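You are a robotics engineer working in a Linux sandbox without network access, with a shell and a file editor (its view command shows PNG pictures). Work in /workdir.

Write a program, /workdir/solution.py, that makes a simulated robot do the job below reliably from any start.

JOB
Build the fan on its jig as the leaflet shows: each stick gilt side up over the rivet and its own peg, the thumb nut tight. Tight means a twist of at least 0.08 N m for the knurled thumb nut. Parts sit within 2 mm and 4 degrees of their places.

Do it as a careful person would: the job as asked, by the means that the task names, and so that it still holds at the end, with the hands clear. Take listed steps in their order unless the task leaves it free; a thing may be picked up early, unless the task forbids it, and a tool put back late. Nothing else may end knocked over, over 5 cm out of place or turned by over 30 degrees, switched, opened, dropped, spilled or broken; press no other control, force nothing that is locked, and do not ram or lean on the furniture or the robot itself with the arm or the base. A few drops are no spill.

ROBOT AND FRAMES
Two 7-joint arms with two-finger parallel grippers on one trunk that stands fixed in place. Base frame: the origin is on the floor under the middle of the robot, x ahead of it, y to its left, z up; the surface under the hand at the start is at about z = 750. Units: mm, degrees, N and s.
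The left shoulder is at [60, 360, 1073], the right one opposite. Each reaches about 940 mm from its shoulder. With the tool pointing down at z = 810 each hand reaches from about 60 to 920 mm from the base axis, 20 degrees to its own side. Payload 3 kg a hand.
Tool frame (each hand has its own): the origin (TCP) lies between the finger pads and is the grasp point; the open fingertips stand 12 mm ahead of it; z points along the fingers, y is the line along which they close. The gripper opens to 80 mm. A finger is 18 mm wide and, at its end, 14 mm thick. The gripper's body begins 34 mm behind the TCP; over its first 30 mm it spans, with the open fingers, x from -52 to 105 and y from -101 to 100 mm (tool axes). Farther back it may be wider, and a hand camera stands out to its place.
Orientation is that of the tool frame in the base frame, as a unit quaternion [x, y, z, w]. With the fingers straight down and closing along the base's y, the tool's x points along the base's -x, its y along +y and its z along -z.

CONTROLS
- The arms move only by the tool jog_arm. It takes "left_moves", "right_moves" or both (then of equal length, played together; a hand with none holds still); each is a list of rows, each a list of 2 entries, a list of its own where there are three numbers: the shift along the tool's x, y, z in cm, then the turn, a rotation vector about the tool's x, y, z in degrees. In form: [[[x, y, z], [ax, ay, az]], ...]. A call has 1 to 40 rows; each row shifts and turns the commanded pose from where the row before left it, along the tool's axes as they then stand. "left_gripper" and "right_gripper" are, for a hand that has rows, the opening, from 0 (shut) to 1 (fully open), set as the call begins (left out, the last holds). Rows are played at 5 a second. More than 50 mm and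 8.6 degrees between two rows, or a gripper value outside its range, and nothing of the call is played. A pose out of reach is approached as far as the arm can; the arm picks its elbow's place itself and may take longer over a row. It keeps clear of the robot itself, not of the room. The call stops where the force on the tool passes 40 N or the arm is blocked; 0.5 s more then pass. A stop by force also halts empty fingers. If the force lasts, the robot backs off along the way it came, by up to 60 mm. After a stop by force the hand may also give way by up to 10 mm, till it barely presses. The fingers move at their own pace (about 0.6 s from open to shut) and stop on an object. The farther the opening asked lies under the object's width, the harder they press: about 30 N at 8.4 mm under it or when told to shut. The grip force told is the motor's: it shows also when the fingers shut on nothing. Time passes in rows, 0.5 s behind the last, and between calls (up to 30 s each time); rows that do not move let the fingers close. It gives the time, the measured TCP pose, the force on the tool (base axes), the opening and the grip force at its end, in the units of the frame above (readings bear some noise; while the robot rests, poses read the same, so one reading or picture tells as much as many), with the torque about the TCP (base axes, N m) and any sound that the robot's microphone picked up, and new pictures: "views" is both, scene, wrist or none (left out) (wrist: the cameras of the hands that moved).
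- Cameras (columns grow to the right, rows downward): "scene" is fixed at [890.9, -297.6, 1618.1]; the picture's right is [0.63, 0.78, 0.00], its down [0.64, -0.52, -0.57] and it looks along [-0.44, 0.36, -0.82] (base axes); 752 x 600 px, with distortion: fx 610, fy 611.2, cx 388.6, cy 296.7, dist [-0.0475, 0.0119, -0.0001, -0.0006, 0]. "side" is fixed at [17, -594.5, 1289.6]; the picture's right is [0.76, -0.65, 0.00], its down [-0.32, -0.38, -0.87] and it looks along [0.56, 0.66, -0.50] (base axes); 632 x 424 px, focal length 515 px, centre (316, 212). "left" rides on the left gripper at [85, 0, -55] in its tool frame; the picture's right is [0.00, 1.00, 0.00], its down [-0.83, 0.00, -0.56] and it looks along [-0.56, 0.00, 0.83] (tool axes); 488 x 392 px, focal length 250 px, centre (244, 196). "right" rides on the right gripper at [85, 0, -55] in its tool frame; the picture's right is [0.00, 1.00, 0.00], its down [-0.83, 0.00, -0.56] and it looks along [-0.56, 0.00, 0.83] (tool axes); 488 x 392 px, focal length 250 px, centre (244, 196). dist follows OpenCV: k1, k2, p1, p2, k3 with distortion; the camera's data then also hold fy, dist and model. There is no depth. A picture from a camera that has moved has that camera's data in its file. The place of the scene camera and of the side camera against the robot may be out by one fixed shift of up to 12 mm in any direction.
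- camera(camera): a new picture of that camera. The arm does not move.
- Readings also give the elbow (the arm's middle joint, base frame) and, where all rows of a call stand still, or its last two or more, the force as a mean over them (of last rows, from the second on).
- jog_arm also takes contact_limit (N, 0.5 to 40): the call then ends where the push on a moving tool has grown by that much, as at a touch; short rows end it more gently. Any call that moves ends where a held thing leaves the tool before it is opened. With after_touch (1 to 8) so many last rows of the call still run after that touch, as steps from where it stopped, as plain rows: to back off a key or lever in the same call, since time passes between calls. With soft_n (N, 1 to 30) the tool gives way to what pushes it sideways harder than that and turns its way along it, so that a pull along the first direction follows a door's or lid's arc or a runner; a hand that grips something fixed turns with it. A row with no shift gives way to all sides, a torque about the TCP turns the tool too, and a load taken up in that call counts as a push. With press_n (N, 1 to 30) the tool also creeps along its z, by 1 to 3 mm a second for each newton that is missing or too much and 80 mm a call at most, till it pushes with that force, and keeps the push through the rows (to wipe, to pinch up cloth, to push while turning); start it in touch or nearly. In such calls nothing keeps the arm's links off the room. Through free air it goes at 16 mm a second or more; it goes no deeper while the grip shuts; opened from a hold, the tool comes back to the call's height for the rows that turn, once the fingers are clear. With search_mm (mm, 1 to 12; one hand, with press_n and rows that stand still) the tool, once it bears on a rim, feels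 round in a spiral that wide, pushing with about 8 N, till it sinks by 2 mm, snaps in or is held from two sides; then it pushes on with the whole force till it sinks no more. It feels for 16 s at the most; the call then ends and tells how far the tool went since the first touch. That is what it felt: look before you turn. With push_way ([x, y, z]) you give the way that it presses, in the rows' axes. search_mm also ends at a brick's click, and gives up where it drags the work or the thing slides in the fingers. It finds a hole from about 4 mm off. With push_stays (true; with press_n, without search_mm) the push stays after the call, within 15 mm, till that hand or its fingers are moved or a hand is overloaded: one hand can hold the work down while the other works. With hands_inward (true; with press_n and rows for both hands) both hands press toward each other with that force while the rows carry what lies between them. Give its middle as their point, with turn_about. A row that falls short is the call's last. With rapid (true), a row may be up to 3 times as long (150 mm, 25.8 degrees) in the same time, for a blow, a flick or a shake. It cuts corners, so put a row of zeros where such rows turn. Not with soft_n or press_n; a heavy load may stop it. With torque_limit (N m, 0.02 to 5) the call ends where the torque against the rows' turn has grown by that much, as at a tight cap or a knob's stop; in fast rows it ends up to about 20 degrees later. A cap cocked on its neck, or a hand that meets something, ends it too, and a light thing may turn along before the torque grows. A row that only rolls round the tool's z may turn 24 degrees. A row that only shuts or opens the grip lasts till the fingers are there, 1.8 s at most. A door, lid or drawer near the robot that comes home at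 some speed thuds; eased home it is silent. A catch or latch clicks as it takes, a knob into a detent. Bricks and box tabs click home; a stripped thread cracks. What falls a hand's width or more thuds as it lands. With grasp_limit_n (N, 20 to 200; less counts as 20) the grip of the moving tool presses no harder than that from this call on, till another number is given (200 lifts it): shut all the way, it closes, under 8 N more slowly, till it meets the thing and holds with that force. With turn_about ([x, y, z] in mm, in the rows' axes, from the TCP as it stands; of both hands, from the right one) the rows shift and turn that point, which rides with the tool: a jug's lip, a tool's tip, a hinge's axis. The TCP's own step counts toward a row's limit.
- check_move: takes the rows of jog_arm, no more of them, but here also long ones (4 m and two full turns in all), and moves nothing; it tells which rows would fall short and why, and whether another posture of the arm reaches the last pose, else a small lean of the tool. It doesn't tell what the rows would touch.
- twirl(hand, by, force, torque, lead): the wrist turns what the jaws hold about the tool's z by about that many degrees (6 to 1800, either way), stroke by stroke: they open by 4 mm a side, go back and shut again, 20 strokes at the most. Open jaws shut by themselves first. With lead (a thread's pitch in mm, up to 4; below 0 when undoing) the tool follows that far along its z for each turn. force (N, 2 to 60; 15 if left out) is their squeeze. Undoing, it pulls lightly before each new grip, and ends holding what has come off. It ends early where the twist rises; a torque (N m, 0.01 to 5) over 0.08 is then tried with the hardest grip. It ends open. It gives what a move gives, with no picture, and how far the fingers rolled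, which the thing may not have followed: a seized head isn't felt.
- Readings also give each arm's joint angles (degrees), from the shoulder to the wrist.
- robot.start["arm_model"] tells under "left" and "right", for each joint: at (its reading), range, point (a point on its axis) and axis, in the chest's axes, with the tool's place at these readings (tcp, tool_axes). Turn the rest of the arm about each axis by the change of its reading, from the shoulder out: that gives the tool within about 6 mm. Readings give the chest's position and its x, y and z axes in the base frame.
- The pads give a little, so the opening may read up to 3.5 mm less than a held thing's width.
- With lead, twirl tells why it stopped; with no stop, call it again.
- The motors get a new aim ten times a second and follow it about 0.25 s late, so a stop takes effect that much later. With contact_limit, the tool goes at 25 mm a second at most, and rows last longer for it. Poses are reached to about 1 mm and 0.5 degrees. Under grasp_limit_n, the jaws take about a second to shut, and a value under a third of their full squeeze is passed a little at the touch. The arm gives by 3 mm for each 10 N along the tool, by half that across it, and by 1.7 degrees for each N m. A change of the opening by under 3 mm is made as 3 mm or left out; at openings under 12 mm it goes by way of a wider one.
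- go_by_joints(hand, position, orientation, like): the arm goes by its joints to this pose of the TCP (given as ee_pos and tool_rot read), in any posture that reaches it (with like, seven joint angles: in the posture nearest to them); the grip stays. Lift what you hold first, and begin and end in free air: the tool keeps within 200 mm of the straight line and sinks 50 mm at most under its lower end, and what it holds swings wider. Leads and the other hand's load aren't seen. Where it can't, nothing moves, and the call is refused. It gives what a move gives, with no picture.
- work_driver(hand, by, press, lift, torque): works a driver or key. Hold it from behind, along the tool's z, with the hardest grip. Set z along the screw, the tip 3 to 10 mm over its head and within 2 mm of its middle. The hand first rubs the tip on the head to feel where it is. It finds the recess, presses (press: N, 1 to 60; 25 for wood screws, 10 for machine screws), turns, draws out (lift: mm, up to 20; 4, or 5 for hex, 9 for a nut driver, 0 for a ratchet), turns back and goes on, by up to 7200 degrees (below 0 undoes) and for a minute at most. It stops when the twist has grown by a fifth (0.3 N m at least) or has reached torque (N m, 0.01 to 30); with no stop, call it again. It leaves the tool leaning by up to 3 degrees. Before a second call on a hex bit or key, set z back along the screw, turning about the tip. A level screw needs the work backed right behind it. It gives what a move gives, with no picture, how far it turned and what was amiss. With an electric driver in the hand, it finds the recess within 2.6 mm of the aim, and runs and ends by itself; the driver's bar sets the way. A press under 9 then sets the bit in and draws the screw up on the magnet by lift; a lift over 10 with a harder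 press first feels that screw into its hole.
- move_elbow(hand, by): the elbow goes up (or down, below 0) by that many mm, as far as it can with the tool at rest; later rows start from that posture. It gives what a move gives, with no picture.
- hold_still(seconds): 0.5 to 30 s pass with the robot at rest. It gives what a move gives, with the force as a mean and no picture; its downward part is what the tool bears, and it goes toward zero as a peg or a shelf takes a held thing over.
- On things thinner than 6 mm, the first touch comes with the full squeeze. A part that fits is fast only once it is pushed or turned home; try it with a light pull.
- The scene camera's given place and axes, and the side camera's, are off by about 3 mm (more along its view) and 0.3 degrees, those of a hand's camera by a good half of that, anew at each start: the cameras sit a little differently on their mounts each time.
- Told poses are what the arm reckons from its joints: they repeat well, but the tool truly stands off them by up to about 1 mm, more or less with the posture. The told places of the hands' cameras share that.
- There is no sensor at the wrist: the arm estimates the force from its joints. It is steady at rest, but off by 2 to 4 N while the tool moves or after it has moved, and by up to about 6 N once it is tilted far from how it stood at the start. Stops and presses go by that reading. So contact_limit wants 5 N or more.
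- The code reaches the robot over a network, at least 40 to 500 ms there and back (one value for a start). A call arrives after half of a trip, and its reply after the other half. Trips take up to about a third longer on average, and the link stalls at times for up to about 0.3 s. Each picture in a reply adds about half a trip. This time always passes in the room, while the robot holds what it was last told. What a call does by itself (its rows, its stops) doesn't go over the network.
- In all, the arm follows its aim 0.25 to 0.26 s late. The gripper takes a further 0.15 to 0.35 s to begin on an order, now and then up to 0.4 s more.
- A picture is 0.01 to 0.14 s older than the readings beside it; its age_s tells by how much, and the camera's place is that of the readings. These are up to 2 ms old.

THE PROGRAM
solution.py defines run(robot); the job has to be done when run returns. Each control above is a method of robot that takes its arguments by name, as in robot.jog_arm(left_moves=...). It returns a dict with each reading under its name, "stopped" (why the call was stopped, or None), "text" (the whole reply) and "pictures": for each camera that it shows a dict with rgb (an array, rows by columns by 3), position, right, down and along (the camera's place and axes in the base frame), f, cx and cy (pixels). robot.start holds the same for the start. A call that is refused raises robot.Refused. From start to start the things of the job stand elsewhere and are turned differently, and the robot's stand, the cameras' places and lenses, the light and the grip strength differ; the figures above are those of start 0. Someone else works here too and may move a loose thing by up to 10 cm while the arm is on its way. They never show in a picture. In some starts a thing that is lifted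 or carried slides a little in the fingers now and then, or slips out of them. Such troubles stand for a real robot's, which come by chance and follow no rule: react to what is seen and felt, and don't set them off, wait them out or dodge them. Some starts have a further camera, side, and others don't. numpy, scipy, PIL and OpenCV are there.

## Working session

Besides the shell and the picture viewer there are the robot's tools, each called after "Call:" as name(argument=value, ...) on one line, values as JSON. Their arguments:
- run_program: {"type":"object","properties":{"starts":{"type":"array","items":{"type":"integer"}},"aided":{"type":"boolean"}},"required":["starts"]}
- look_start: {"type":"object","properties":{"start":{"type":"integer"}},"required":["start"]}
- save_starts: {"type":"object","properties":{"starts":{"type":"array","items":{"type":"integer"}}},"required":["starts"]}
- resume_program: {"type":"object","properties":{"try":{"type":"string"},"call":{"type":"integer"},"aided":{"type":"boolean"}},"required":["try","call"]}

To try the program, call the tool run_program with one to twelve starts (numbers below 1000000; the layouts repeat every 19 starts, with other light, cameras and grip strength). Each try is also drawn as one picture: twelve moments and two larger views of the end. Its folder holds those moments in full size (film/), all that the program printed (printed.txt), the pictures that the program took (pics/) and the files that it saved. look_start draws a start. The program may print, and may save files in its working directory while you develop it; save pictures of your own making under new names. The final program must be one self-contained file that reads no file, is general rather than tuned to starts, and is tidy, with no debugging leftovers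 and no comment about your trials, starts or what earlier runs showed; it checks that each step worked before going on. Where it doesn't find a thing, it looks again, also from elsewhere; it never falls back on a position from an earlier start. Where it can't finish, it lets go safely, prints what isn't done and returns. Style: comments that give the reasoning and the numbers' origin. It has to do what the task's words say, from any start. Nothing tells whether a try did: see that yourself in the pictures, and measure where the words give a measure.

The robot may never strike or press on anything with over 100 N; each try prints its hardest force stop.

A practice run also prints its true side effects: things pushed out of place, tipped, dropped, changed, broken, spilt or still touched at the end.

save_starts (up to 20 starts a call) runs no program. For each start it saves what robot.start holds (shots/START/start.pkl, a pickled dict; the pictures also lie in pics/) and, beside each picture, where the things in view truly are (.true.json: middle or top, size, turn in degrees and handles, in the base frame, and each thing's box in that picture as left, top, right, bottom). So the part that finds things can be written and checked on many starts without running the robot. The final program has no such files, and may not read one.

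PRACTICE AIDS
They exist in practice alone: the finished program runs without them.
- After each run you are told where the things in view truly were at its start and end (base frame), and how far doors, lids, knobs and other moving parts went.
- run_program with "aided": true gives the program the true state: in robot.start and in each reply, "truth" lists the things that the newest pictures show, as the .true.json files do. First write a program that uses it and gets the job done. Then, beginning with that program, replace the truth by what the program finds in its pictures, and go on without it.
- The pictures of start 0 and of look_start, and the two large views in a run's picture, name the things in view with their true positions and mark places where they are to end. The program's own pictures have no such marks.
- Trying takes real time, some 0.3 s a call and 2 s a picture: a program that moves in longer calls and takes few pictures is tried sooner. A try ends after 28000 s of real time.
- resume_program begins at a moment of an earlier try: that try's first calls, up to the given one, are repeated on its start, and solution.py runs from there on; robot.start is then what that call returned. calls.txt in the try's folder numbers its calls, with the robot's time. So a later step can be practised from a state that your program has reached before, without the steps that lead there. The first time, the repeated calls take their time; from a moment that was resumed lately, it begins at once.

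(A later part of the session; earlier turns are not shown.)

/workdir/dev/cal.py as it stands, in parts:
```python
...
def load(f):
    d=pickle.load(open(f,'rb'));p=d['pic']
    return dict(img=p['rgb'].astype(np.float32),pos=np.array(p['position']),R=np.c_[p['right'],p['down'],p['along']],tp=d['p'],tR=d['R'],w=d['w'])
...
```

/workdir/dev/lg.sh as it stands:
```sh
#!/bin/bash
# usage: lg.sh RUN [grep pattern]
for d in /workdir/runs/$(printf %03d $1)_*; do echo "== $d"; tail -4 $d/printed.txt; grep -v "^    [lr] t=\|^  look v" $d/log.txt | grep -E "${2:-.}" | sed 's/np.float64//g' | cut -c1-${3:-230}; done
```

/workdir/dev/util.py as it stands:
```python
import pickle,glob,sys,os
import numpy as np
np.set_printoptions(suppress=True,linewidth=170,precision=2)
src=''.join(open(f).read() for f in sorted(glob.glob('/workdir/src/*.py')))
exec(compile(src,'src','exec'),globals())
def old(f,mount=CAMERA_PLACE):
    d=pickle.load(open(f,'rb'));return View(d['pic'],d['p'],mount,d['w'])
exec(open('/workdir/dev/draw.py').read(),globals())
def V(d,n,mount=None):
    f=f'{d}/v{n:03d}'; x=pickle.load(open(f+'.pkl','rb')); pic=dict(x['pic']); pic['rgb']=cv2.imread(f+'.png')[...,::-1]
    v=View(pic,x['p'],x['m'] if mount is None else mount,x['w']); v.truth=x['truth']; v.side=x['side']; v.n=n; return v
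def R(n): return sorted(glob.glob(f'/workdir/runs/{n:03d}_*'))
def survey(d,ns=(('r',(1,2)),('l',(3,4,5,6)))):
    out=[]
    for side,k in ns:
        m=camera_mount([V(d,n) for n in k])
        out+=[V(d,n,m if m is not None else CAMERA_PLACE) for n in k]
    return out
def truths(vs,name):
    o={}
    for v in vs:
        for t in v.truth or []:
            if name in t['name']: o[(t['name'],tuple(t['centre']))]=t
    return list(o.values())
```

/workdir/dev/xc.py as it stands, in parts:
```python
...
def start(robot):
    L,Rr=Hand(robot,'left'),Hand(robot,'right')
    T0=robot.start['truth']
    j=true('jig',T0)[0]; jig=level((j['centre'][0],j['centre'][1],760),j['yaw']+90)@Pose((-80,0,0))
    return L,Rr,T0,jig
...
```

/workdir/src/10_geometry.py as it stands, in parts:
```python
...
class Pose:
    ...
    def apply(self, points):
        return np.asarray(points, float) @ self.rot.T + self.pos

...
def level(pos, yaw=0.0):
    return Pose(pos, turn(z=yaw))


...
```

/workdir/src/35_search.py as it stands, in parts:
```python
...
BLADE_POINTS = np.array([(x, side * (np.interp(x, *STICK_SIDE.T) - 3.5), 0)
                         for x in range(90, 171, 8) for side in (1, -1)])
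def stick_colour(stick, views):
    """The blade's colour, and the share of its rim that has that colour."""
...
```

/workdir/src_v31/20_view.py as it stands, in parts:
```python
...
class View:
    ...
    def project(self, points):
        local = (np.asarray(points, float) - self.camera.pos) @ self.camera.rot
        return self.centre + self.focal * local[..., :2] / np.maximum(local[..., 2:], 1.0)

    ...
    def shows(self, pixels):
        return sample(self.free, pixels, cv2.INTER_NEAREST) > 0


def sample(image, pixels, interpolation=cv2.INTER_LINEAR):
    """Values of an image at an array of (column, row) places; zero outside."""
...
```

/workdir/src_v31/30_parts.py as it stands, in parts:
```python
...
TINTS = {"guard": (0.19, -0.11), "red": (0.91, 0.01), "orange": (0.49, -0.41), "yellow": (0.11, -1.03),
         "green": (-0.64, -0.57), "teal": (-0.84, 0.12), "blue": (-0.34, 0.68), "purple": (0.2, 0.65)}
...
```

```bash
cd /workdir && grep -n "slid in the fingers" runs/035_start54/log.txt | head; n=$(grep -n "slid in the fingers" runs/035_start54/log.txt | head -1 | cut -d: -f1); sed -n "$((n-22)),$((n+8))p" runs/035_start54/log.txt | cut -c1-220; grep -n "stopped" runs/035_start54/log.txt | cut -c1-330
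```

```text
369:TROUBLE the red stick has slid in the fingers
462:TROUBLE the red stick has slid in the fingers
1479:TROUBLE the blue stick has slid in the fingers
1534:TROUBLE the blue stick has slid in the fingers
    l t=514.9 [305.  162.7 820.6] h -14.9 sw [0.11 0.01] w 31.5 gf 0.0 f [ 1.5 -0.6 -1.5] q [ 95  -2 -59 171  -9  11  30] 
    l t=516.1 [305.1 162.8 820.5] h -14.9 sw [0.11 0.01] w 31.5 gf 0.0 f [ 1.6 -0.7 -1.4] q [ 95  -2 -59 171  -9  11  30] 
  look v060
  recognise 13 [(np.float64(2.78), 'nut', 1, -161, 767), (np.float64(2.37), 'nut', 89, -98, 769), (np.float64(2.29), 'nut', 88, 159, 769), (np.float64(2.28), 'nut', 89, 48, 769), (np.float64(2.27), 'nut', 93, -41, 769)]
FOUND nut (307.10,163.13,758.83) yaw -1.20 tilt 1.45
  TRUE knurled thumb nut [307.0, 163.0, 766.0] -23.0 0 [759.0, 773.0]
    l t=522.5 [ 503.6 -213.4  828.7] h -109.1 sw [ 0.09 -0.07] w 34.5 gf 0.0 f [ 0.2 -1.5 -2.1] q [ 67  50 -19  82  19  51 -67] 
    l t=523.8 [ 503.6 -213.5  828.8] h -109.1 sw [ 0.09 -0.07] w 34.5 gf 0.1 f [ 0.1 -1.5 -2.1] q [ 67  50 -19  82  19  51 -67] 
  look v061
STICK red left (528.17,-144.95,771.91) yaw -109.14 tilt 0.25 1.0
  TRUE red fan stick [501.0, -222.0, 770.0] -109.0 0 [769.0, 771.0]
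  grasp [43.96 -0.01  9.  ] 34.50542372881356 3.002189132891499
    l t=526.0 [ 513.6 -186.4  790.3] h -109.1 sw [ 0.09 -0.07] w 34.5 gf 0.0 f [-0.1 -0.4 -2.1] q [ 65  52 -18  86  20  46 -70] 
    l t=528.2 [ 514.3 -186.1  781.5] h -109.1 sw [ 0.09 -0.07] w 34.5 gf 0.1 f [ 0.6  0.  -2.2] q [ 66  53 -19  85  21  46 -70] stopped in row 6 (left hand): the force on the tool changed by as much as was asked; the com
    l t=529.9 [ 514.6 -187.   781.3] h -109.2 sw [ 0.12 -0.23] w 34.7 gf 0.7 f [0.3 2.1 6.1] q [ 66  53 -19  84  21  46 -70] 
  down 0.5899777824305374
    l t=531.1 [ 514.3 -187.2  781.4] h -109.2 sw [ 0.03 -0.16] w 25.5 gf 2.4 f [ 0.8 -0.7 -2.8] q [ 66  53 -19  85  21  46 -70] stopped in row 1 (left hand): the force on the tool passed its limit at 40 N (the readings a
    l t=532.9 [ 514.5 -186.9  791.5] h -109.2 sw [ 0.05 -0.32] w 31.8 gf 0.1 f [ 1.3 -1.6 -2.9] q [ 66  52 -19  85  21  46 -70] 
    l t=538.3 [421.2 -49.6 824.2] h 131.9 sw [ 0.2  -0.16] w 31.8 gf 0.0 f [ 0.5 -2.4 -3.1] q [  48   24    0  128    0   29 -180] 
    l t=539.5 [421.3 -49.6 824.2] h 131.9 sw [ 0.2  -0.16] w 31.8 gf 0.1 f [ 0.5 -2.4 -3.1] q [  48   24    0  128    0   29 -180] 
  look v062
  held [39.15 -1.23 -3.59] [ 2.39 16.35  0.28] 0.4 18
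TROUBLE the red stick has slid in the fingers
    l t=541.4 [421.2 -49.6 824.2] h 131.9 sw [ 0.35 -0.22] w 31.8 gf 0.1 f [ 0.4 -2.4 -3.1] q [  48   24    0  128    0   29 -180] 
PUTBACK red (377.46,264.54,770.69) yaw 89.98 tilt 0.00 15.125005975251838
    l t=551.0 [381.  291.1 828. ] h 74.0 sw [ 0.2  -0.87] w 31.8 gf 0.0 f [ 1.3 -0.8 -1.1] q [ 73  -3 -65 168 -15  14  97] 
    l t=553.6 [379.  309.2 791.7] h 89.8 sw [ 0.   -0.65] w 31.8 gf 0.0 f [ 1.1 -1.9 -2.2] q [ 57  11 -36 165  45   8  68] 
    l t=555.7 [378.7 309.3 782.3] h 89.8 sw [ 0.   -0.65] w 31.8 gf 0.0 f [ 1.1 -1.2 -1.3] q [ 52  14 -29 164  52   8  62] 
    l t=558.1 [378.6 309.3 782.3] h 89.8 sw [ 0.   -0.65] w 45.8 gf 0.0 f [ 1.1 -1.1 -1.3] q [ 52  14 -29 164  52   8  62] 
    l t=560.2 [378.7 309.7 821.8] h 89.8 sw [ 0.08 -0.57] w 45.8 gf 0.1 f [ 0.4 -2.  -3.4] q [ 82  -2 -76 169 -11  12 107] 
    l t=565.2 [ 420.   468.7 1050.6] h -0.1 sw [ 0.23 -0.23] w 45.8 gf 0.1 f [ 0.2 -1.4 -2.9] q [ 53 -61 -59 147 -50  81  24] 
126:    l t=193.8 [460.5 -62.6 800. ] h -52.0 sw [-0.16 -0.2 ] w 4.0 gf 32.8 f [ 1.2  0.1 -1.5] q [ 54  31  -8 120   8  29 -11] stopped in row 7 (left hand): the force on the tool changed by as much as was asked; the commanded pose now lies on the row's line, as far along as the tool got
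142:    l t=210.1 [461.6 -92.  800. ] h -50.8 sw [-0.15  0.05] w 4.2 gf 32.5 f [ 1.7 -2.  -0.7] q [ 55  34  -7 114   8  32  -8] stopped in row 5 (left hand): the force on the tool changed by as much as was asked; the commanded pose now lies on the row's line, as far along as the tool got
360:    l t=528.2 [ 514.3 -186.1  781.5] h -109.1 sw [ 0.09 -0.07] w 34.5 gf 0.1 f [ 0.6  0.  -2.2] q [ 66  53 -19  85  21  46 -70] stopped in row 6 (left hand): the force on the tool changed by as much as was asked; the commanded pose now lies on the row's line, as far along as the tool got
363:    l t=531.1 [ 514.3 -187.2  781.4] h -109.2 sw [ 0.03 -0.16] w 25.5 gf 2.4 f [ 0.8 -0.7 -2.8] q [ 66  53 -19  85  21  46 -70] stopped in row 1 (left hand): the force on the tool passed its limit at 40 N (the readings are from after the stop); the commanded pose is now the measured one
456:    l t=703.5 [ 515.6 -187.3  781.6] h -109.4 sw [-0.04 -0.25] w 14.4 gf 2.2 f [ 1.3 -1.8 -3.2] q [ 66  53 -20  84  22  46 -71] stopped in row 1 (left hand): the force on the tool passed its limit at 40 N (the readings are from after the stop); the commanded pose is now the measured one
509:    l t=802.5 [ 515.5 -187.1  781.5] h -110.0 sw [0.16 0.03] w 34.5 gf 0.0 f [ 0.8 -1.  -1.5] q [ 68  54 -22  84  25  46 -73] stopped in row 6 (left hand): the force on the tool changed by as much as was asked; the commanded pose now lies on the row's line, as far along as the tool got
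530:    l t=831.4 [431.7 -58.2 792.9] h 131.8 sw [-0.09 -3.18] w 13.3 gf 32.6 f [ 1.  -2.3 -0.6] q [  50   30   -2  122    2   31 -181] stopped in row 7 (left hand): the force on the tool changed by as much as was asked; the commanded pose now lies on the row's line, as far along as the tool got
598:    l t=934.4 [488.9 271.8 781.3] h 59.6 sw [ 0.1  -0.06] w 34.6 gf 0.2 f [ 1.3 -0.8 -3.3] q [ 146  -26 -143  144  -48   21  106] stopped in row 6 (left hand): the force on the tool changed by as much as was asked; the commanded pose now lies on the row's line, as far along as the tool got
601:    l t=937.4 [488.9 271.6 781.2] h 59.7 sw [ 0.55 -0.19] w 13.4 gf 32.8 f [ 0.7 -1.5 -3.4] q [ 146  -26 -143  144  -48   22  106] stopped in row 1 (left hand): the force on the tool passed its limit at 40 N (the readings are from after the stop); the commanded pose is now the measured one
643:    l t=977.5 [440.9 -53.7 806.5] h 118.0 sw [  0.23 -14.88] w 13.4 gf 33.1 f [ 1.2 -2.2 -2.2] q [ 164  -93  -94  106  -87  100 -152] stopped in row 12 (left hand): the force on the tool changed by as much as was asked; the commanded pose now lies on the row's line, as far along as the tool got
907:    r t=1452.9 [448.2 -56.3 801.1] h 103.7 sw [-16.92   1.62] w 22.4 gf 0.1 f [ 0.1 -1.1  1.9] q [ 48  22 -15 142 -52   2 -18] stopped in row 6 (right hand): the force on the tool changed by as much as was asked; the commanded pose now lies on the row's line, as far along as the tool got
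1277:    r t=2089.3 [484.3  10.3 804.7] h 80.2 sw [25.44  7.44] w 23.6 gf 0.1 f [ 0.   1.2 -0.5] q [ 40  37  -3 104  17  63 -54] stopped in row 3 (right hand): the force on the tool changed by as much as was asked; the commanded pose now lies on the row's line, as far along as the tool got
1417:    l t=2332.4 [ 396.  -204.8  781.2] h -111.1 sw [0.06 0.09] w 34.3 gf 0.1 f [ 0.8  0.2 -2.1] q [ 68  43  -9 101  11  37 -58] stopped in row 6 (left hand): the force on the tool changed by as much as was asked; the commanded pose now lies on the row's line, as far along as the tool got
1470:    l t=2414.2 [ 406.5 -188.1  781.5] h -95.4 sw [-0.08  0.08] w 34.9 gf 0.2 f [ 1.2 -0.1 -2.5] q [ 77  44 -21 102  24  38 -53] stopped in row 6 (left hand): the force on the tool changed by as much as was asked; the commanded pose now lies on the row's line, as far along as the tool got
1473:    l t=2417.1 [ 406.9 -188.6  781.4] h -95.6 sw [0. 0.] w 24.4 gf 0.2 f [ 0.3  0.4 -0.4] q [ 77  44 -21 102  24  38 -52] stopped in row 1 (left hand): the force on the tool passed its limit at 40 N (the readings are from after the stop); the commanded pose is now the measured one
1525:    l t=2510.7 [ 408.6 -189.5  781.4] h -95.8 sw [-0.16 -0.01] w 35.3 gf 0.1 f [ 0.6 -2.   0.1] q [ 71  43 -14 102  16  37 -48] stopped in row 6 (left hand): the force on the tool changed by as much as was asked; the commanded pose now lies on the row's line, as far along as the tool got
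1528:    l t=2513.7 [ 409.3 -190.5  781.5] h -95.8 sw [ 0.01 -0.16] w 14.4 gf 2.9 f [ 1.  -2.1 -1.3] q [ 71  43 -14 102  16  37 -48] stopped in row 1 (left hand): the force on the tool passed its limit at 40 N (the readings are from after the stop); the commanded pose is now the measured one
1580:    l t=2603.6 [ 410.5 -189.7  781.3] h -95.4 sw [-0.01  0.16] w 34.9 gf 0.1 f [ 0.6 -0.6 -1.4] q [ 79  45 -23 101  26  39 -54] stopped in row 6 (left hand): the force on the tool changed by as much as was asked; the commanded pose now lies on the row's line, as far along as the tool got
```

```bash
cd /workdir && dev/lg.sh 35 'TROUBLE|DROP|SURVEY|STICK|grasp|LAID|HANDOVER|PUTBACK|TRUE.*(yellow|green|teal|blue|purple)' 330 | sed -n '/start54/,$p' | sed -n '/LAID 3/,$p' | sed -E 's/SURVEY.*tilt [0-9.]+ \[\(/SURVEY [(/; s/\[array.*//' | head -120
```

```text
LAID 3 (0.70,0.40,0.08) yaw 0.08 tilt 0.03 [0.7  0.58 0.16] 0.55
  TRUE yellow fan stick [441.0, -13.0, 789.0] 104.0 13 [780.0, 797.0]
TROUBLE the stick does not lie in its place
SURVEY [('green', 771, 3), ('teal', 772, 1), ('blue', 771, 3), ('purple', 772, 3), ('yellow', 772, 6), ('guard', 765, 27)] 
TROUBLE no yellow stick is to be seen within reach
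SURVEY [('green', 770, 2), ('blue', 770, 1), ('teal', 772, 3), ('purple', 772, 0), ('guard', 765, 20), ('yellow', 768, 4)] 
TROUBLE no yellow stick is to be seen within reach
SURVEY [('teal', 772, 2), ('purple', 772, 2), ('green', 770, 3), ('blue', 771, 3), ('yellow', 774, 4), ('guard', 766, 24)] 
STICK yellow right (460.05,-93.67,781.80) yaw 103.35 tilt 17.16 0.72
  TRUE yellow fan stick [441.0, -13.0, 789.0] 104.0 13 [780.0, 797.0]
  grasp [37.68 -3.4  19.36] 22.704745762711866 -7.8772572917732075
TROUBLE the fingers met something beside the yellow stick
SURVEY [('blue', 770, 1), ('green', 771, 2), ('teal', 772, 3), ('purple', 772, 0), ('guard', 777, 3), ('yellow', 763, 17)] 
TROUBLE no yellow stick is to be seen within reach
SURVEY [('green', 770, 3), ('purple', 772, 2), ('teal', 772, 3), ('blue', 771, 5), ('guard', 764, 15), ('yellow', 764, 4)] 
TROUBLE no yellow stick is to be seen within reach
SURVEY [('teal', 772, 1), ('blue', 771, 3), ('green', 771, 4), ('purple', 772, 3), ('guard', 764, 16), ('yellow', 785, 5)] 
LAID 3 (0.89,-0.22,0.26) yaw 0.23 tilt 0.14 [0.89 0.32 0.58] 0.93
  TRUE yellow fan stick [442.0, -13.0, 786.0] 104.0 4 [783.0, 790.0]
STICK green left (603.20,-164.55,771.69) yaw -90.04 tilt 0.28 1.0
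  TRUE green fan stick [603.0, -246.0, 770.0] -90.0 0 [769.0, 771.0]
  grasp [ 43.96 -10.02   8.28] 44.50542372881356 3.7
DROP ('green', 4) 9 28
DROPPED [ 498.8 -132.5  826.9]
  TRUE green fan stick [537.0, -181.0, 771.0] -37.0 10 [757.0, 785.0]
TROUBLE dev drop
SURVEY [('green', 780, 12), ('blue', 771, 5), ('teal', 772, 3), ('purple', 772, 2), ('guard', 764, 14)] 
STICK green right (471.80,-133.18,781.01) yaw -37.07 tilt 9.94 0.98
  TRUE green fan stick [537.0, -181.0, 771.0] -37.0 10 [757.0, 785.0]
  grasp [38.    0.    8.34] 22.704745762711866 3.663318961511732
LAID 4 (1.16,-0.21,0.37) yaw -0.00 tilt 0.24 [ 1.16 -0.22  0.94] 0.86
  TRUE green fan stick [462.0, -11.0, 789.0] 90.0 1 [786.0, 792.0]
STICK teal left (438.16,264.99,772.16) yaw 89.96 tilt 0.39 1.0
  TRUE teal fan stick [438.0, 347.0, 770.0] 90.0 0 [769.0, 771.0]
  grasp [43.94  0.01  8.3 ] 34.50542372881356 3.7
DROP ('teal', 5) 8 12
DROPPED [475.  -36.6 825.4]
  TRUE teal fan stick [485.0, 64.0, 791.0] 83.0 26 [755.0, 827.0]
TROUBLE dev drop
SURVEY [('blue', 771, 5), ('purple', 772, 2), ('guard', 764, 13), ('teal', 777, 28)] 
STICK teal right (487.80,-9.11,778.05) yaw 87.09 tilt 25.80 0.51
  TRUE teal fan stick [489.0, 72.0, 786.0] 83.0 29 [755.0, 818.0]
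TROUBLE the teal stick is not where it was
SURVEY [('blue', 771, 3), ('purple', 772, 3), ('teal', 783, 6)] 
STICK teal right (478.82,-4.08,780.63) yaw 82.18 tilt 2.34 0.63
  TRUE teal fan stick [489.0, 72.0, 786.0] 83.0 29 [755.0, 818.0]
TROUBLE the teal stick is not where it was
SURVEY [('blue', 770, 1), ('purple', 772, 0), ('teal', 788, 28), ('guard', 813, 5)] 
STICK teal right (476.87,-8.83,787.09) yaw 82.07 tilt 27.07 0.73
  TRUE teal fan stick [489.0, 72.0, 786.0] 83.0 29 [755.0, 818.0]
  grasp [17.54  1.62 11.6 ] 23.36915254237288 -0.007874716298306161
TROUBLE the fingers met something beside the teal stick
SURVEY [('purple', 772, 2), ('blue', 771, 3), ('teal', 807, 27)] 
STICK teal right (477.22,-5.14,808.08) yaw 81.04 tilt 25.53 1.0
  TRUE teal fan stick [489.0, 74.0, 787.0] 81.0 25 [755.0, 818.0]
  grasp [28.  -0.   8.3] 35.03694915254238 3.7
TROUBLE the stick sits badly in the fingers
PUTBACK teal (592.23,-165.70,770.78) yaw -90.05 tilt 0.02 95.63689769659351
SURVEY [('teal', 772, 1), ('blue', 772, 1), ('purple', 772, 0)] 
STICK teal left (592.10,-165.61,771.91) yaw -90.39 tilt 0.25 1.0
  TRUE teal fan stick [591.0, -247.0, 770.0] -90.0 0 [769.0, 771.0]
  grasp [43.96  0.    8.3 ] 34.50542372881356 3.7
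LAID 5 (0.08,-0.23,0.10) yaw -0.04 tilt 0.07 [ 0.08 -0.33  0.19] 0.93
  TRUE teal fan stick [481.0, -13.0, 790.0] 76.0 3 [787.0, 792.0]
STICK blue left (412.31,-163.38,771.76) yaw -111.26 tilt 0.37 1.0
  TRUE blue fan stick [383.0, -239.0, 770.0] -111.0 0 [769.0, 771.0]
  grasp [43.97  0.05  9.29] 34.50542372881356 2.7130564710696037
DROP ('blue', 6) 3 26
DROPPED [ 417.4 -167.1  826.6]
  TRUE blue fan stick [402.0, -225.0, 770.0] -95.0 0 [769.0, 771.0]
TROUBLE dev drop
SURVEY [('blue', 771, 3), ('purple', 772, 2), ('guard', 764, 13)] 
STICK blue left (409.81,-144.05,771.61) yaw -95.31 tilt 0.41 1.0
  TRUE blue fan stick [402.0, -225.0, 770.0] -95.0 0 [769.0, 771.0]
  grasp [43.96  0.06  9.26] 34.50542372881356 2.735802988150522
TROUBLE the blue stick has slid in the fingers
PUTBACK blue (507.46,264.37,770.71) yaw 90.01 tilt 0.01 15.107997221190715
SURVEY [('blue', 771, 3), ('purple', 772, 2)] 
STICK blue left (411.72,-145.07,771.84) yaw -95.68 tilt 0.42 1.0
  TRUE blue fan stick [404.0, -227.0, 770.0] -96.0 0 [769.0, 771.0]
  grasp [43.96  0.06  9.18] 34.50542372881356 2.8191447871541415
TROUBLE the blue stick has slid in the fingers
PUTBACK blue (507.42,264.48,770.72) yaw 90.01 tilt 0.02 15.21736273193801
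SURVEY [('blue', 771, 6), ('purple', 772, 0), ('guard', 763, 7)] 
STICK blue left (413.57,-146.93,771.48) yaw -95.71 tilt 0.44 0.98
  TRUE blue fan stick [406.0, -228.0, 770.0] -96.0 0 [769.0, 771.0]
  grasp [43.97  0.06  9.46] 34.50542372881356 2.542429696572822
LAID 6 (0.24,0.25,0.07) yaw 0.13 tilt 0.06 [0.24 0.56 0.2 ] 0.97
  TRUE blue fan stick [499.0, -20.0, 791.0] 62.0 0 [790.0, 793.0]
STICK purple left (567.99,265.23,771.73) yaw 89.94 tilt 0.34 1.0
  TRUE purple fan stick [568.0, 347.0, 770.0] 90.0 0 [769.0, 771.0]
  grasp [43.96  0.02  8.3 ] 34.50542372881356 3.7
DROP ('purple', 7) 10 12
DROPPED [502.2 -49.2 825. ]
  TRUE purple fan stick [533.0, -31.0, 786.0] 51.0 51 [761.0, 811.0]
TROUBLE dev drop
SURVEY [('guard', 763, 7)] 
TROUBLE no purple stick is to be seen within reach
SURVEY (467.29,49.54,758.72) yaw 0.01 tilt 0.01 (460.42,-92.82,758.75) yaw 90.00 tilt 0.17 [] 
TROUBLE no purple stick is to be seen within reach
SURVEY [('guard', 763, 7)] 
TROUBLE no purple stick is to be seen within reach
SURVEY [('guard', 763, 8)] 
TROUBLE no purple stick is to be seen within reach
SURVEY [('guard', 797, 9)] 
TROUBLE no purple stick is to be seen within reach
SURVEY [('guard', 763, 7)] 
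TROUBLE no purple stick is to be seen within reach
SURVEY [('guard', 763, 8)] 
TROUBLE no purple stick is to be seen within reach
```

```bash
cd /workdir && n=$(grep -n "DROP ('purple'" runs/035_start54/log.txt | cut -d: -f1); sed -n "$n,\$p" runs/035_start54/log.txt | grep "look v" | head -8; cat dev/mont.py dev/draw.py; ls runs/035_start54 | grep -v "^v" 
```

```text
  look v292
  look v293
  look v294
  look v295
  look v296
  look v297
  look v298
  look v299
import cv2,numpy as np,sys
def mont(files,cols,scale=1,out='/tmp/m.png',flip=False,crop=None):
    ims=[]
    for f in files:
        im=cv2.imread(f)
        if im is None: print('missing',f); continue
        if crop: im=im[crop[1]:crop[3],crop[0]:crop[2]]
        if flip: im=im[::-1,::-1]
        im=cv2.resize(im,None,fx=scale,fy=scale,interpolation=cv2.INTER_CUBIC)
        cv2.putText(im,f.split('/')[-1][:-4],(4,16),0,0.55,(0,255,255),1); ims.append(im)
    h=max(i.shape[0] for i in ims);w=max(i.shape[1] for i in ims)
    ims=[cv2.copyMakeBorder(i,0,h-i.shape[0],0,w-i.shape[1],0) for i in ims]
    while len(ims)%cols: ims.append(np.zeros_like(ims[0]))
    cv2.imwrite(out,np.vstack([np.hstack(ims[i:i+cols]) for i in range(0,len(ims),cols)]))
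if __name__=='__main__':
    d=sys.argv[1];cols=int(sys.argv[2]);sc=float(sys.argv[3])
    mont([f'{d}/{n}.png' for n in sys.argv[4:]],cols,sc)
def overlay(view,items,scale=2,crop=None):
    im=np.clip(view.rgb,0,255).astype(np.uint8)[...,::-1]
    im=cv2.resize(im,None,fx=scale,fy=scale,interpolation=cv2.INTER_CUBIC)
    for outline,pose,col in items:
        e=outline(pose.inverse().apply(view.camera.pos)) if callable(outline) else outline
        px=view.project(pose.apply(e[:,:3]))
        for p in (px+0.5)*scale-0.5:
            if np.all(np.abs(p)<1e4): cv2.circle(im,tuple(int(round(v*8)) for v in p),8,col,-1,cv2.LINE_AA,3)
    if crop: im=im[int(crop[1]*scale):int(crop[3]*scale),int(crop[0]*scale):int(crop[2]*scale)]
    return im
def tile(ims,cols,out='/tmp/m.png'):
    h=max(i.shape[0] for i in ims);w=max(i.shape[1] for i in ims)
    ims=[cv2.copyMakeBorder(i,0,h-i.shape[0],0,w-i.shape[1],0) for i in ims]
    while len(ims)%cols: ims.append(np.zeros_like(ims[0]))
    cv2.imwrite(out,np.vstack([np.hstack(ims[i:i+cols]) for i in range(0,len(ims),cols)]))
def P(p): return f"({p.pos[0]:.2f},{p.pos[1]:.2f},{p.pos[2]:.2f}) yaw {p.yaw:.2f} tilt {p.tilt:.2f}"
calls.txt
film
film.png
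log.txt
pics
printed.txt
solution.py
```

```bash
cd /workdir && python3 dev/mont.py runs/035_start54 3 1.25 v292 v293 v294 v295 v296 v297
```

```text
(no output)
```

View /tmp/m.png

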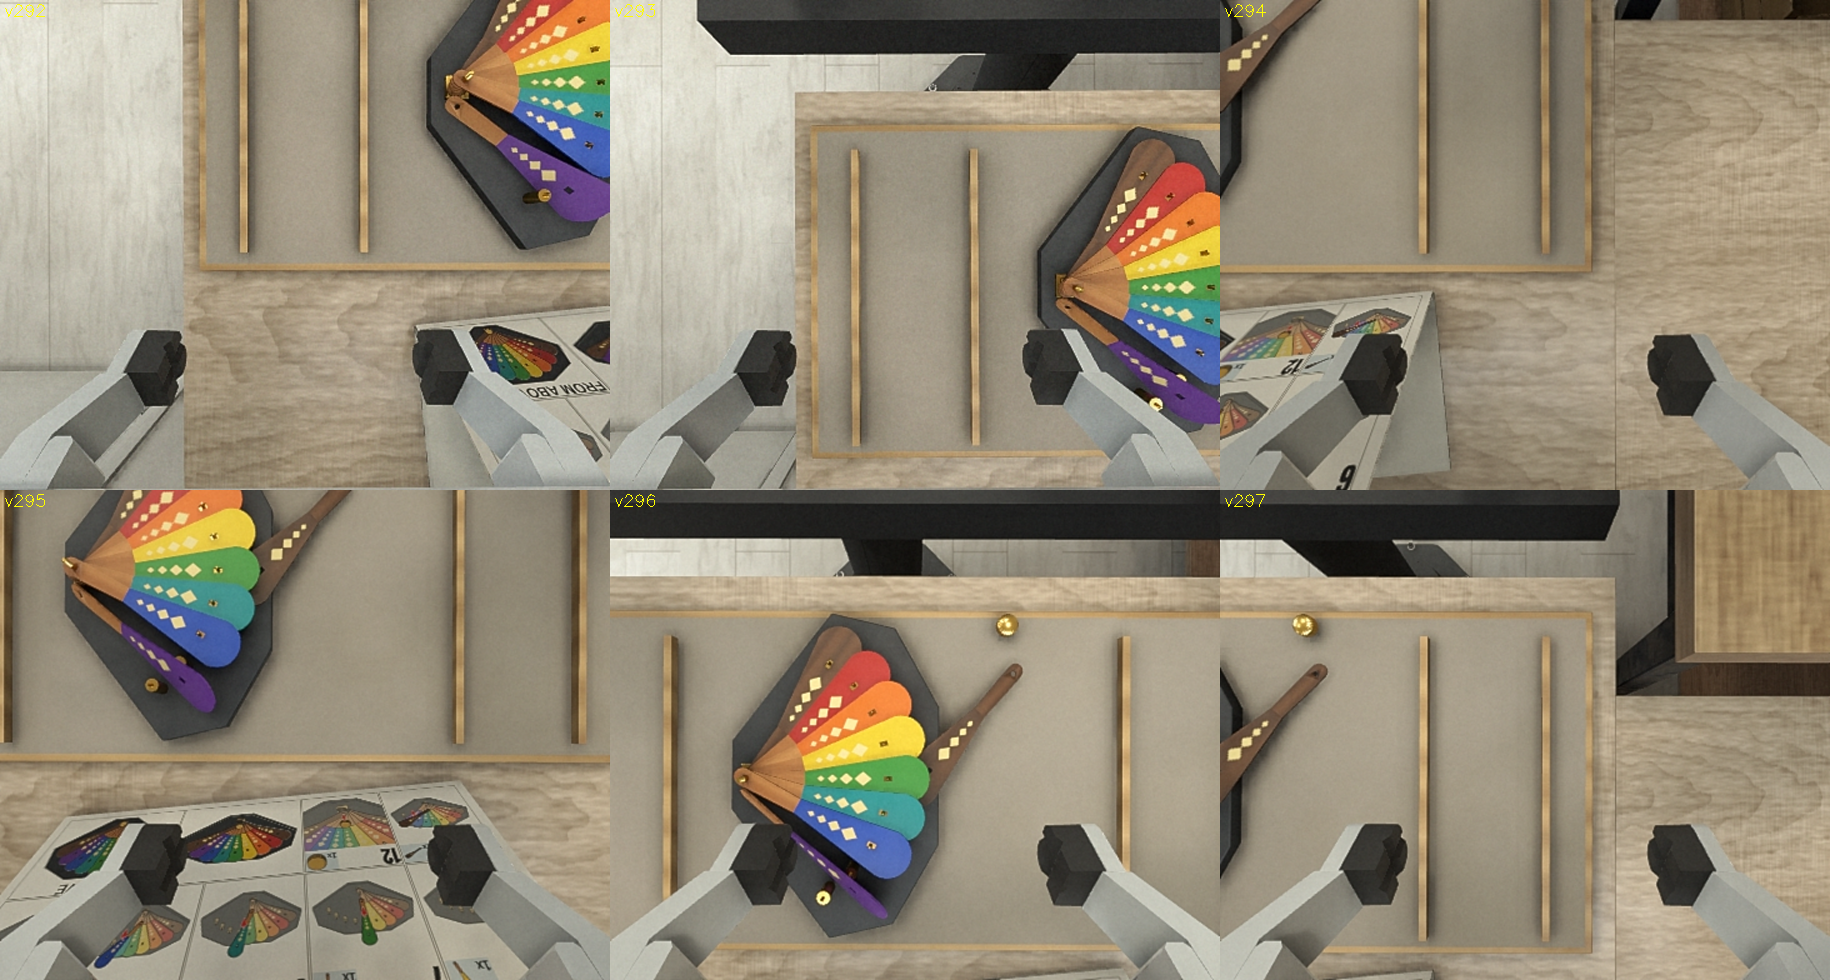

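```bash
cd /workdir && for f in runs/*/log.txt; do n=$(grep -n "left the tool" $f | grep -v TROUBLE | cut -d: -f1); for k in $n; do echo "== $f:$k"; sed -n "$((k-1)),${k}p" $f | cut -c1-170; sed -n "$k,$((k+60))p" $f | grep -E "TRUE|STICK" | head -3 | cut -c1-150; done; done; ls runs | wc -l
```

```text
== runs/022_start42/log.txt:159
    r t=147.7 [ 537.6 -159.3  789.4] h -90.0 sw [0.   0.16] w 13.3 gf 35.8 f [ 1.3 -0.9 -1.4] q7 107.0 
    r t=149.2 [ 519.1 -118.   826.5] h -73.7 sw [-0.11 -0.23] w 0.0 gf 26.2 f [ 0.2 -0.4 -0.2] q7 99.4 stopped in row 5 (right hand): the held thing left the tool; the co
== runs/026_start41/log.txt:73
    l t=85.1 [372.4 308.6 790.2] h 90.0 sw [ 0.41 -0.24] w 13.4 gf 28.0 f [ 0.1  0.4 -1.5] q7 96.6 
    l t=86.4 [388.2 261.7 827.4] h 80.5 sw [ 0.2  -0.47] w 0.0 gf 20.4 f [ 0.7  0.7 -1. ] q7 98.4 stopped in row 4 (left hand): the held thing left the tool; the commande
== runs/031_start39/log.txt:195
    r t=251.5 [ 342.1 -208.9  789.6] h -90.2 sw [-0.    0.32] w 13.3 gf 29.1 f [ 0.  -0.2 -0.6] q7 63.4 
    r t=253.8 [ 400.3 -104.   826.3] h -50.1 sw [-0.56  0.12] w 0.0 gf 20.5 f [ 0.6 -0.4  0.7] q7 48.5 stopped in row 8 (right hand): the held thing left the tool; the co
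  TRUE knurled thumb nut [626.0, -74.0, 766.0] 148.0 0 [759.0, 773.0]
STICK yellow right (366.84,-99.54,773.21) yaw -71.43 tilt 0.28 0.99
  TRUE yellow fan stick [393.0, -177.0, 772.0] -71.0 0 [771.0, 773.0]
== runs/031_start41/log.txt:321
    l t=386.8 [438.2 308.8 790.1] h 89.7 sw [0.08 0.08] w 13.4 gf 27.6 f [ 0.6 -1.8 -1.7] q7 114.1 
    l t=388.3 [442.4 262.6 827.3] h 72.4 sw [ 0.12 -0.23] w 0.0 gf 22.1 f [ 1.1 -1.1 -0.8] q7 96.6 stopped in row 5 (left hand): the held thing left the tool; the command
  TRUE knurled thumb nut [321.0, 207.0, 766.0] 154.0 0 [759.0, 773.0]
STICK teal left (436.36,251.85,772.36) yaw 85.17 tilt 0.59 1.0
  TRUE teal fan stick [443.0, 333.0, 770.0] 85.0 0 [769.0, 771.0]
== runs/035_start45/log.txt:206
PUT rivet (306.24,-44.36,773.49) yaw -30.00 tilt 130.00 (150.0, array([ 0., 50.,  0.])) 18.537031398991644
    l t=243.0 [365.1 149.  846.5] h -89.7 sw [ -0.05 -16.42] w 0.0 gf 25.2 f [-1.3  0.8  1.1] q [ 110  -46 -102  159  -76   30  -13] stopped in row 9 (left hand): the hel
  TRUE fan rivet [364.0, 176.0, 764.0] -172.0 100 [754.0, 774.0]
  TRUE fan rivet [364.0, 176.0, 764.0] -172.0 100 [754.0, 774.0]
  TRUE knurled thumb nut [278.0, 57.0, 757.0] -111.0 0 [750.0, 764.0]
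== runs/035_start45/log.txt:267
    r t=332.8 [366.8 165.8 776.8] h 90.5 sw [ 0.15 49.94] w 13.2 gf 35.3 f [ 1.   0.5 -1.2] q [ 57  69  18  56 -32 106 -15] 
    r t=334.2 [366.7 165.4 791.5] h 90.5 sw [ 0.15 49.94] w 0.0 gf 26.8 f [ 1.1 -0.2 -2.6] q [ 57  67  18  57 -32 107 -15] stopped in row 4 (right hand): the held thing l
  TRUE fan rivet [366.0, 171.0, 764.0] 178.0 100 [754.0, 774.0]
  TRUE fan rivet [366.0, 171.0, 764.0] 178.0 100 [754.0, 774.0]
  TRUE knurled thumb nut [278.0, 57.0, 757.0] -111.0 0 [750.0, 764.0]
64
```

```bash
cd /workdir && n=$(grep -n "no way to take" runs/035_start45/log.txt | head -1 | cut -d: -f1); sed -n "$((n-22)),$((n+3))p" runs/035_start45/log.txt | cut -c1-360; python3 - <<'E'
import pickle
d=pickle.load(open('/workdir/shots/0/start.pkl','rb'))
for s in ('left','right'):
    print(s,[ (j['range'] if isinstance(j,dict) else j) for j in (d['arm_model'][s]['joints'] if 'joints' in d['arm_model'][s] else d['arm_model'][s])])
print(d['arm_model']['left'])
E
```

```text
    l t=592.5 [281.2  50.2 811.1] h -30.1 sw [-0.03  0.11] w 32.5 gf 0.2 f [-2.2 -1.5  0.5] q [ 137  -82 -100  151  -95   78   78] 
  look v076
  recognise 13 [(np.float64(2.83), 'nut', 1, -160, 757), (np.float64(2.53), 'nut', 89, -111, 760), (np.float64(2.44), 'nut', 90, -112, 759), (np.float64(2.42), 'nut', 90, -142, 760), (np.float64(2.42), 'nut', 91, -97, 760)]
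FOUND nut (278.16,56.87,749.24) yaw -5.97 tilt 0.97
  TRUE knurled thumb nut [278.0, 57.0, 757.0] -111.0 0 [750.0, 764.0]
    check 0 left hand would fall short: row 7 (row 7: joint 1, 7 at its end (1 is at the shoulder); short by 22.0 mm and 0.0 degrees; another posture of the arm reaches the last pose)
    l t=599.3 [479.7 199.  833.6] h 59.3 sw [ 0.14 -0.21] w 32.5 gf 0.1 f [-2.  -3.1  0.2] q [ 128  -32 -114  143  -55   36  119] 
    l t=600.4 [479.7 199.  833.6] h 59.3 sw [ 0.14 -0.21] w 32.5 gf 0.1 f [-2.1 -2.9  0.2] q [ 128  -32 -114  143  -55   36  119] 
  look v077
STICK guard left (413.80,87.55,775.87) yaw 59.15 tilt 0.51 0.99
  TRUE fan guard stick [456.0, 158.0, 774.0] 59.0 0 [773.0, 775.0]
  TRUE fan guard stick [473.0, -246.0, 770.0] -90.0 0 [769.0, 771.0]
    check 0 left hand would fall short: row 1, 2 (row 1: joint 1, 7 at its end (1 is at the shoulder); short by 11.0 mm and 0.0 degrees; another posture of the arm reaches the last pose)
    check 0 left hand would fall short: row 1, 2 (row 1: joint 1, 7 at its end (1 is at the shoulder); short by 14.0 mm and 0.0 degrees; another posture of the arm reaches the last pose)
    check 0 left hand would fall short: row 1, 2 (row 1: joint 1, 7 at its end (1 is at the shoulder); short by 8.0 mm and 0.0 degrees; another posture of the arm reaches the last pose)
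    check 0 left hand would fall short: row 1, 2 (row 1: joint 1, 7 at its end (1 is at the shoulder); short by 11.0 mm and 0.0 degrees; another posture of the arm reaches the last pose)
    check 0 left hand would fall short: row 1, 2 (row 1: joint 1, 7 at its end (1 is at the shoulder); short by 14.0 mm and 0.0 degrees; another posture of the arm reaches the last pose)
    check 0 left hand would fall short: row 1, 2 (row 1: joint 1, 7 at its end (1 is at the shoulder); short by 8.0 mm and 0.0 degrees; another posture of the arm reaches the last pose)
    check 0 left hand would fall short: row 1, 2 (row 1: joint 1, 7 at its end (1 is at the shoulder); short by 10.0 mm and 0.0 degrees; another posture of the arm reaches the last pose)
    check 0 left hand would fall short: row 1, 2 (row 1: joint 1, 7 at its end (1 is at the shoulder); short by 12.0 mm and 0.0 degrees; another posture of the arm reaches the last pose)
    check 0 left hand would fall short: row 1, 2 (row 1: joint 1, 7 at its end (1 is at the shoulder); short by 14.0 mm and 0.0 degrees; another posture of the arm reaches the last pose)
    check 0 left hand would fall short: row 1, 2 (row 1: joint 1, 7 at its end (1 is at the shoulder); short by 14.0 mm and 1.0 degrees; another posture of the arm reaches the last pose)
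TROUBLE there is no way to take the guard stick
    l t=603.4 [479.6 199.  833.6] h 59.3 sw [ 0.14 -0.21] w 32.5 gf 0.2 f [-2.  -3.1  0.2] q [ 128  -32 -114  143  -55   36  119] 
    l t=607.5 [ 419.5  469.9 1049.1] h 0.0 sw [-0.23 -0.23] w 32.5 gf 0.0 f [-2.4 -2.9  0.2] q [ 56 -67 -60 146 -53  86  27] 
    r t=608.4 [ 419.8 -370.5 1049.6] h 0.0 sw [0. 0.] w 79.7 gf 0.1 f [ 1.1  0.7 -2. ] q [-12 -33  10 153   6  59  -7] 
left ['at', 'range', 'point', 'axis', 'slides', 'tcp', 'tool_axes']
right ['at', 'range', 'point', 'axis', 'slides', 'tcp', 'tool_axes']
{'at': [4.95, 3.12, 4.88, 117.07, -0.31, 59.77, 9.95], 'range': [[-164.0, 164.0], [-99.0, 99.0], [-164.0, 164.0], [6.0, 174.0], [-164.0, 164.0], [-33.0, 179.0], [-209.0, 119.0]], 'point': [[60.0, 360.0, 0.0], [60.0, 360.0, 0.0], [77.1, 358.5, 315.5], [158.3, 344.4, 311.1], [526.2, 280.1, 189.4], [526.2, 280.1, 189.4], [612.9, 264.9, 82.5]], 'axis': [[0.0, 0.0, -1.0], [0.0863, 0.9963, 0.0], [-0.0542, 0.0047, -0.9985], [0.1707, 0.9853, -0.0046], [-0.8514, 0.1499, 0.5026], [0.1734, 0.9849, 0.0001], [-0.001, 0.0001, 1.0]], 'slides': [False, False, False, False, False, False, False], 'tcp': [613.0, 264.9, -17.5], 'tool_axes': [[-1.0, 0.0006, -0.001], [0.0006, 1.0, -0.0001], [0.001, -0.0001, -1.0]]}
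```

```bash
cd /workdir && cat > dev/t1.py <<'E'
exec(open('/workdir/dev/util.py').read())
def log(*a): pass
import re
out=collections.defaultdict(list)
for d in sorted(glob.glob('runs/0[23][0-9]_*')):
    if not os.path.exists(d+'/log.txt'): continue
    last=None
    for l in open(d+'/log.txt'):
        m=re.match(r'  look v(\d+)',l)
        if m: last=int(m[1])
        m=re.match(r'STICK (\w+) \w+ \(([-\d.]+),([-\d.]+),([-\d.]+)\) yaw ([-\d.]+) tilt ([\d.]+) ([\d.]+)',l)
        if m and float(m[6])<2 and float(m[7])>0.9:
            try: v=V(d,last)
            except Exception as e: continue
            p=level([float(m[k]) for k in (2,3,4)],float(m[5]))
            px=v.project(p.apply(BLADE_POINTS)); t=np.median(sample(v.tint,px)[v.shows(px)],axis=0)
            px=v.project(p.apply([(x,0,0) for x in range(10,50,3)])); s=np.median(sample(v.tint,px),axis=0)
            px=v.project(p.apply([(x,0,0) for x in (95,111,112,110)])); g=np.median(sample(v.tint,px),axis=0)
            out[m[1]].append(t); out['gilt'].append(g); out['shank' if m[1]!='guard' else 'gshank'].append(s)
            if stick_colour(p,[v])[0]!=m[1] or stick_colour(p,[v])[1]<0.7: print(d,last,m[1],t,stick_colour(p,[v]))
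for k,a in out.items():
    a=np.array(a); print(k,len(a),np.median(a,axis=0),a.min(axis=0),a.max(axis=0),TINTS.get(k))
E
python3 dev/t1.py
```

```text
runs/030_start41 21 orange [ 0.56 -0.59] ('orange', np.float64(0.45454545454545453))
runs/030_start42 20 orange [ 0.57 -0.62] ('orange', np.float64(0.45454545454545453))
runs/031_start39 21 orange [ 0.52 -0.63] ('orange', np.float64(0.5454545454545454))
runs/031_start39 49 purple [0.35 0.78] ('purple', np.float64(0.6818181818181818))
runs/031_start41 21 orange [ 0.56 -0.6 ] ('orange', np.float64(0.45454545454545453))
runs/033_start44 21 orange [ 0.47 -0.62] ('orange', np.float64(0.5))
runs/033_start44 41 purple [0.34 0.78] ('purple', np.float64(0.6818181818181818))
runs/033_start50 24 orange [ 0.56 -0.6 ] ('orange', np.float64(0.5))
runs/033_start50 32 orange [ 0.55 -0.6 ] ('orange', np.float64(0.5454545454545454))
runs/033_start50 40 orange [ 0.56 -0.6 ] ('orange', np.float64(0.5454545454545454))
runs/033_start50 48 orange [ 0.56 -0.57] ('orange', np.float64(0.5454545454545454))
runs/035_start45 77 guard [ 0.16 -0.05] ('guard', np.float64(0.6363636363636364))
runs/035_start45 88 guard [ 0.15 -0.05] ('guard', np.float64(0.6363636363636364))
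runs/035_start45 99 guard [ 0.16 -0.06] ('guard', np.float64(0.6363636363636364))
runs/035_start45 110 guard [ 0.15 -0.05] ('guard', np.float64(0.6363636363636364))
runs/035_start45 121 guard [ 0.16 -0.05] ('guard', np.float64(0.6363636363636364))
runs/035_start45 132 guard [ 0.15 -0.05] ('guard', np.float64(0.6363636363636364))
runs/035_start45 143 guard [ 0.15 -0.05] ('guard', np.float64(0.5909090909090909))
runs/035_start54 52 red [0.49 0.06] ('guard', np.float64(0.0))
runs/035_start54 61 red [0.54 0.05] ('red', np.float64(0.13636363636363635))
runs/035_start54 71 red [0.47 0.06] ('guard', np.float64(0.0))
runs/035_start54 80 red [0.53 0.06] ('red', np.float64(0.09090909090909091))
runs/035_start54 90 red [0.53 0.05] ('red', np.float64(0.09090909090909091))
runs/035_start54 94 orange [ 0.55 -0.63] ('orange', np.float64(0.45454545454545453))
runs/035_start54 258 blue [-0.18  0.45] ('blue', np.float64(0.45454545454545453))
runs/035_start54 291 purple [0.34 0.79] ('purple', np.float64(0.6363636363636364))
red 14 [0.74 0.04] [0.47 0.02] [0.8  0.06] (0.91, 0.01)
gilt 89 [ 0.03 -0.24] [-0.06 -0.26] [ 0.04 -0.19] None
shank 59 [ 0.3  -0.33] [ 0.25 -0.39] [ 0.33 -0.26] None
guard 30 [ 0.18 -0.08] [ 0.14 -0.14] [ 0.22 -0.05] (0.19, -0.11)
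gshank 30 [ 0.18 -0.08] [ 0.   -0.19] [0.25 0.  ] None
orange 12 [ 0.55 -0.6 ] [ 0.47 -0.63] [ 0.57 -0.4 ] (0.49, -0.41)
yellow 8 [ 0.09 -0.81] [ 0.08 -0.94] [ 0.09 -0.75] (0.11, -1.03)
green 5 [-0.56 -0.45] [-0.58 -0.48] [-0.54 -0.44] (-0.64, -0.57)
teal 7 [-0.94  0.1 ] [-0.98  0.1 ] [-0.7  0.1] (-0.84, 0.12)
blue 8 [-0.25  0.6 ] [-0.34  0.45] [-0.18  0.66] (-0.34, 0.68)
purple 5 [0.34 0.79] [0.33 0.78] [0.35 0.79] (0.2, 0.65)
```

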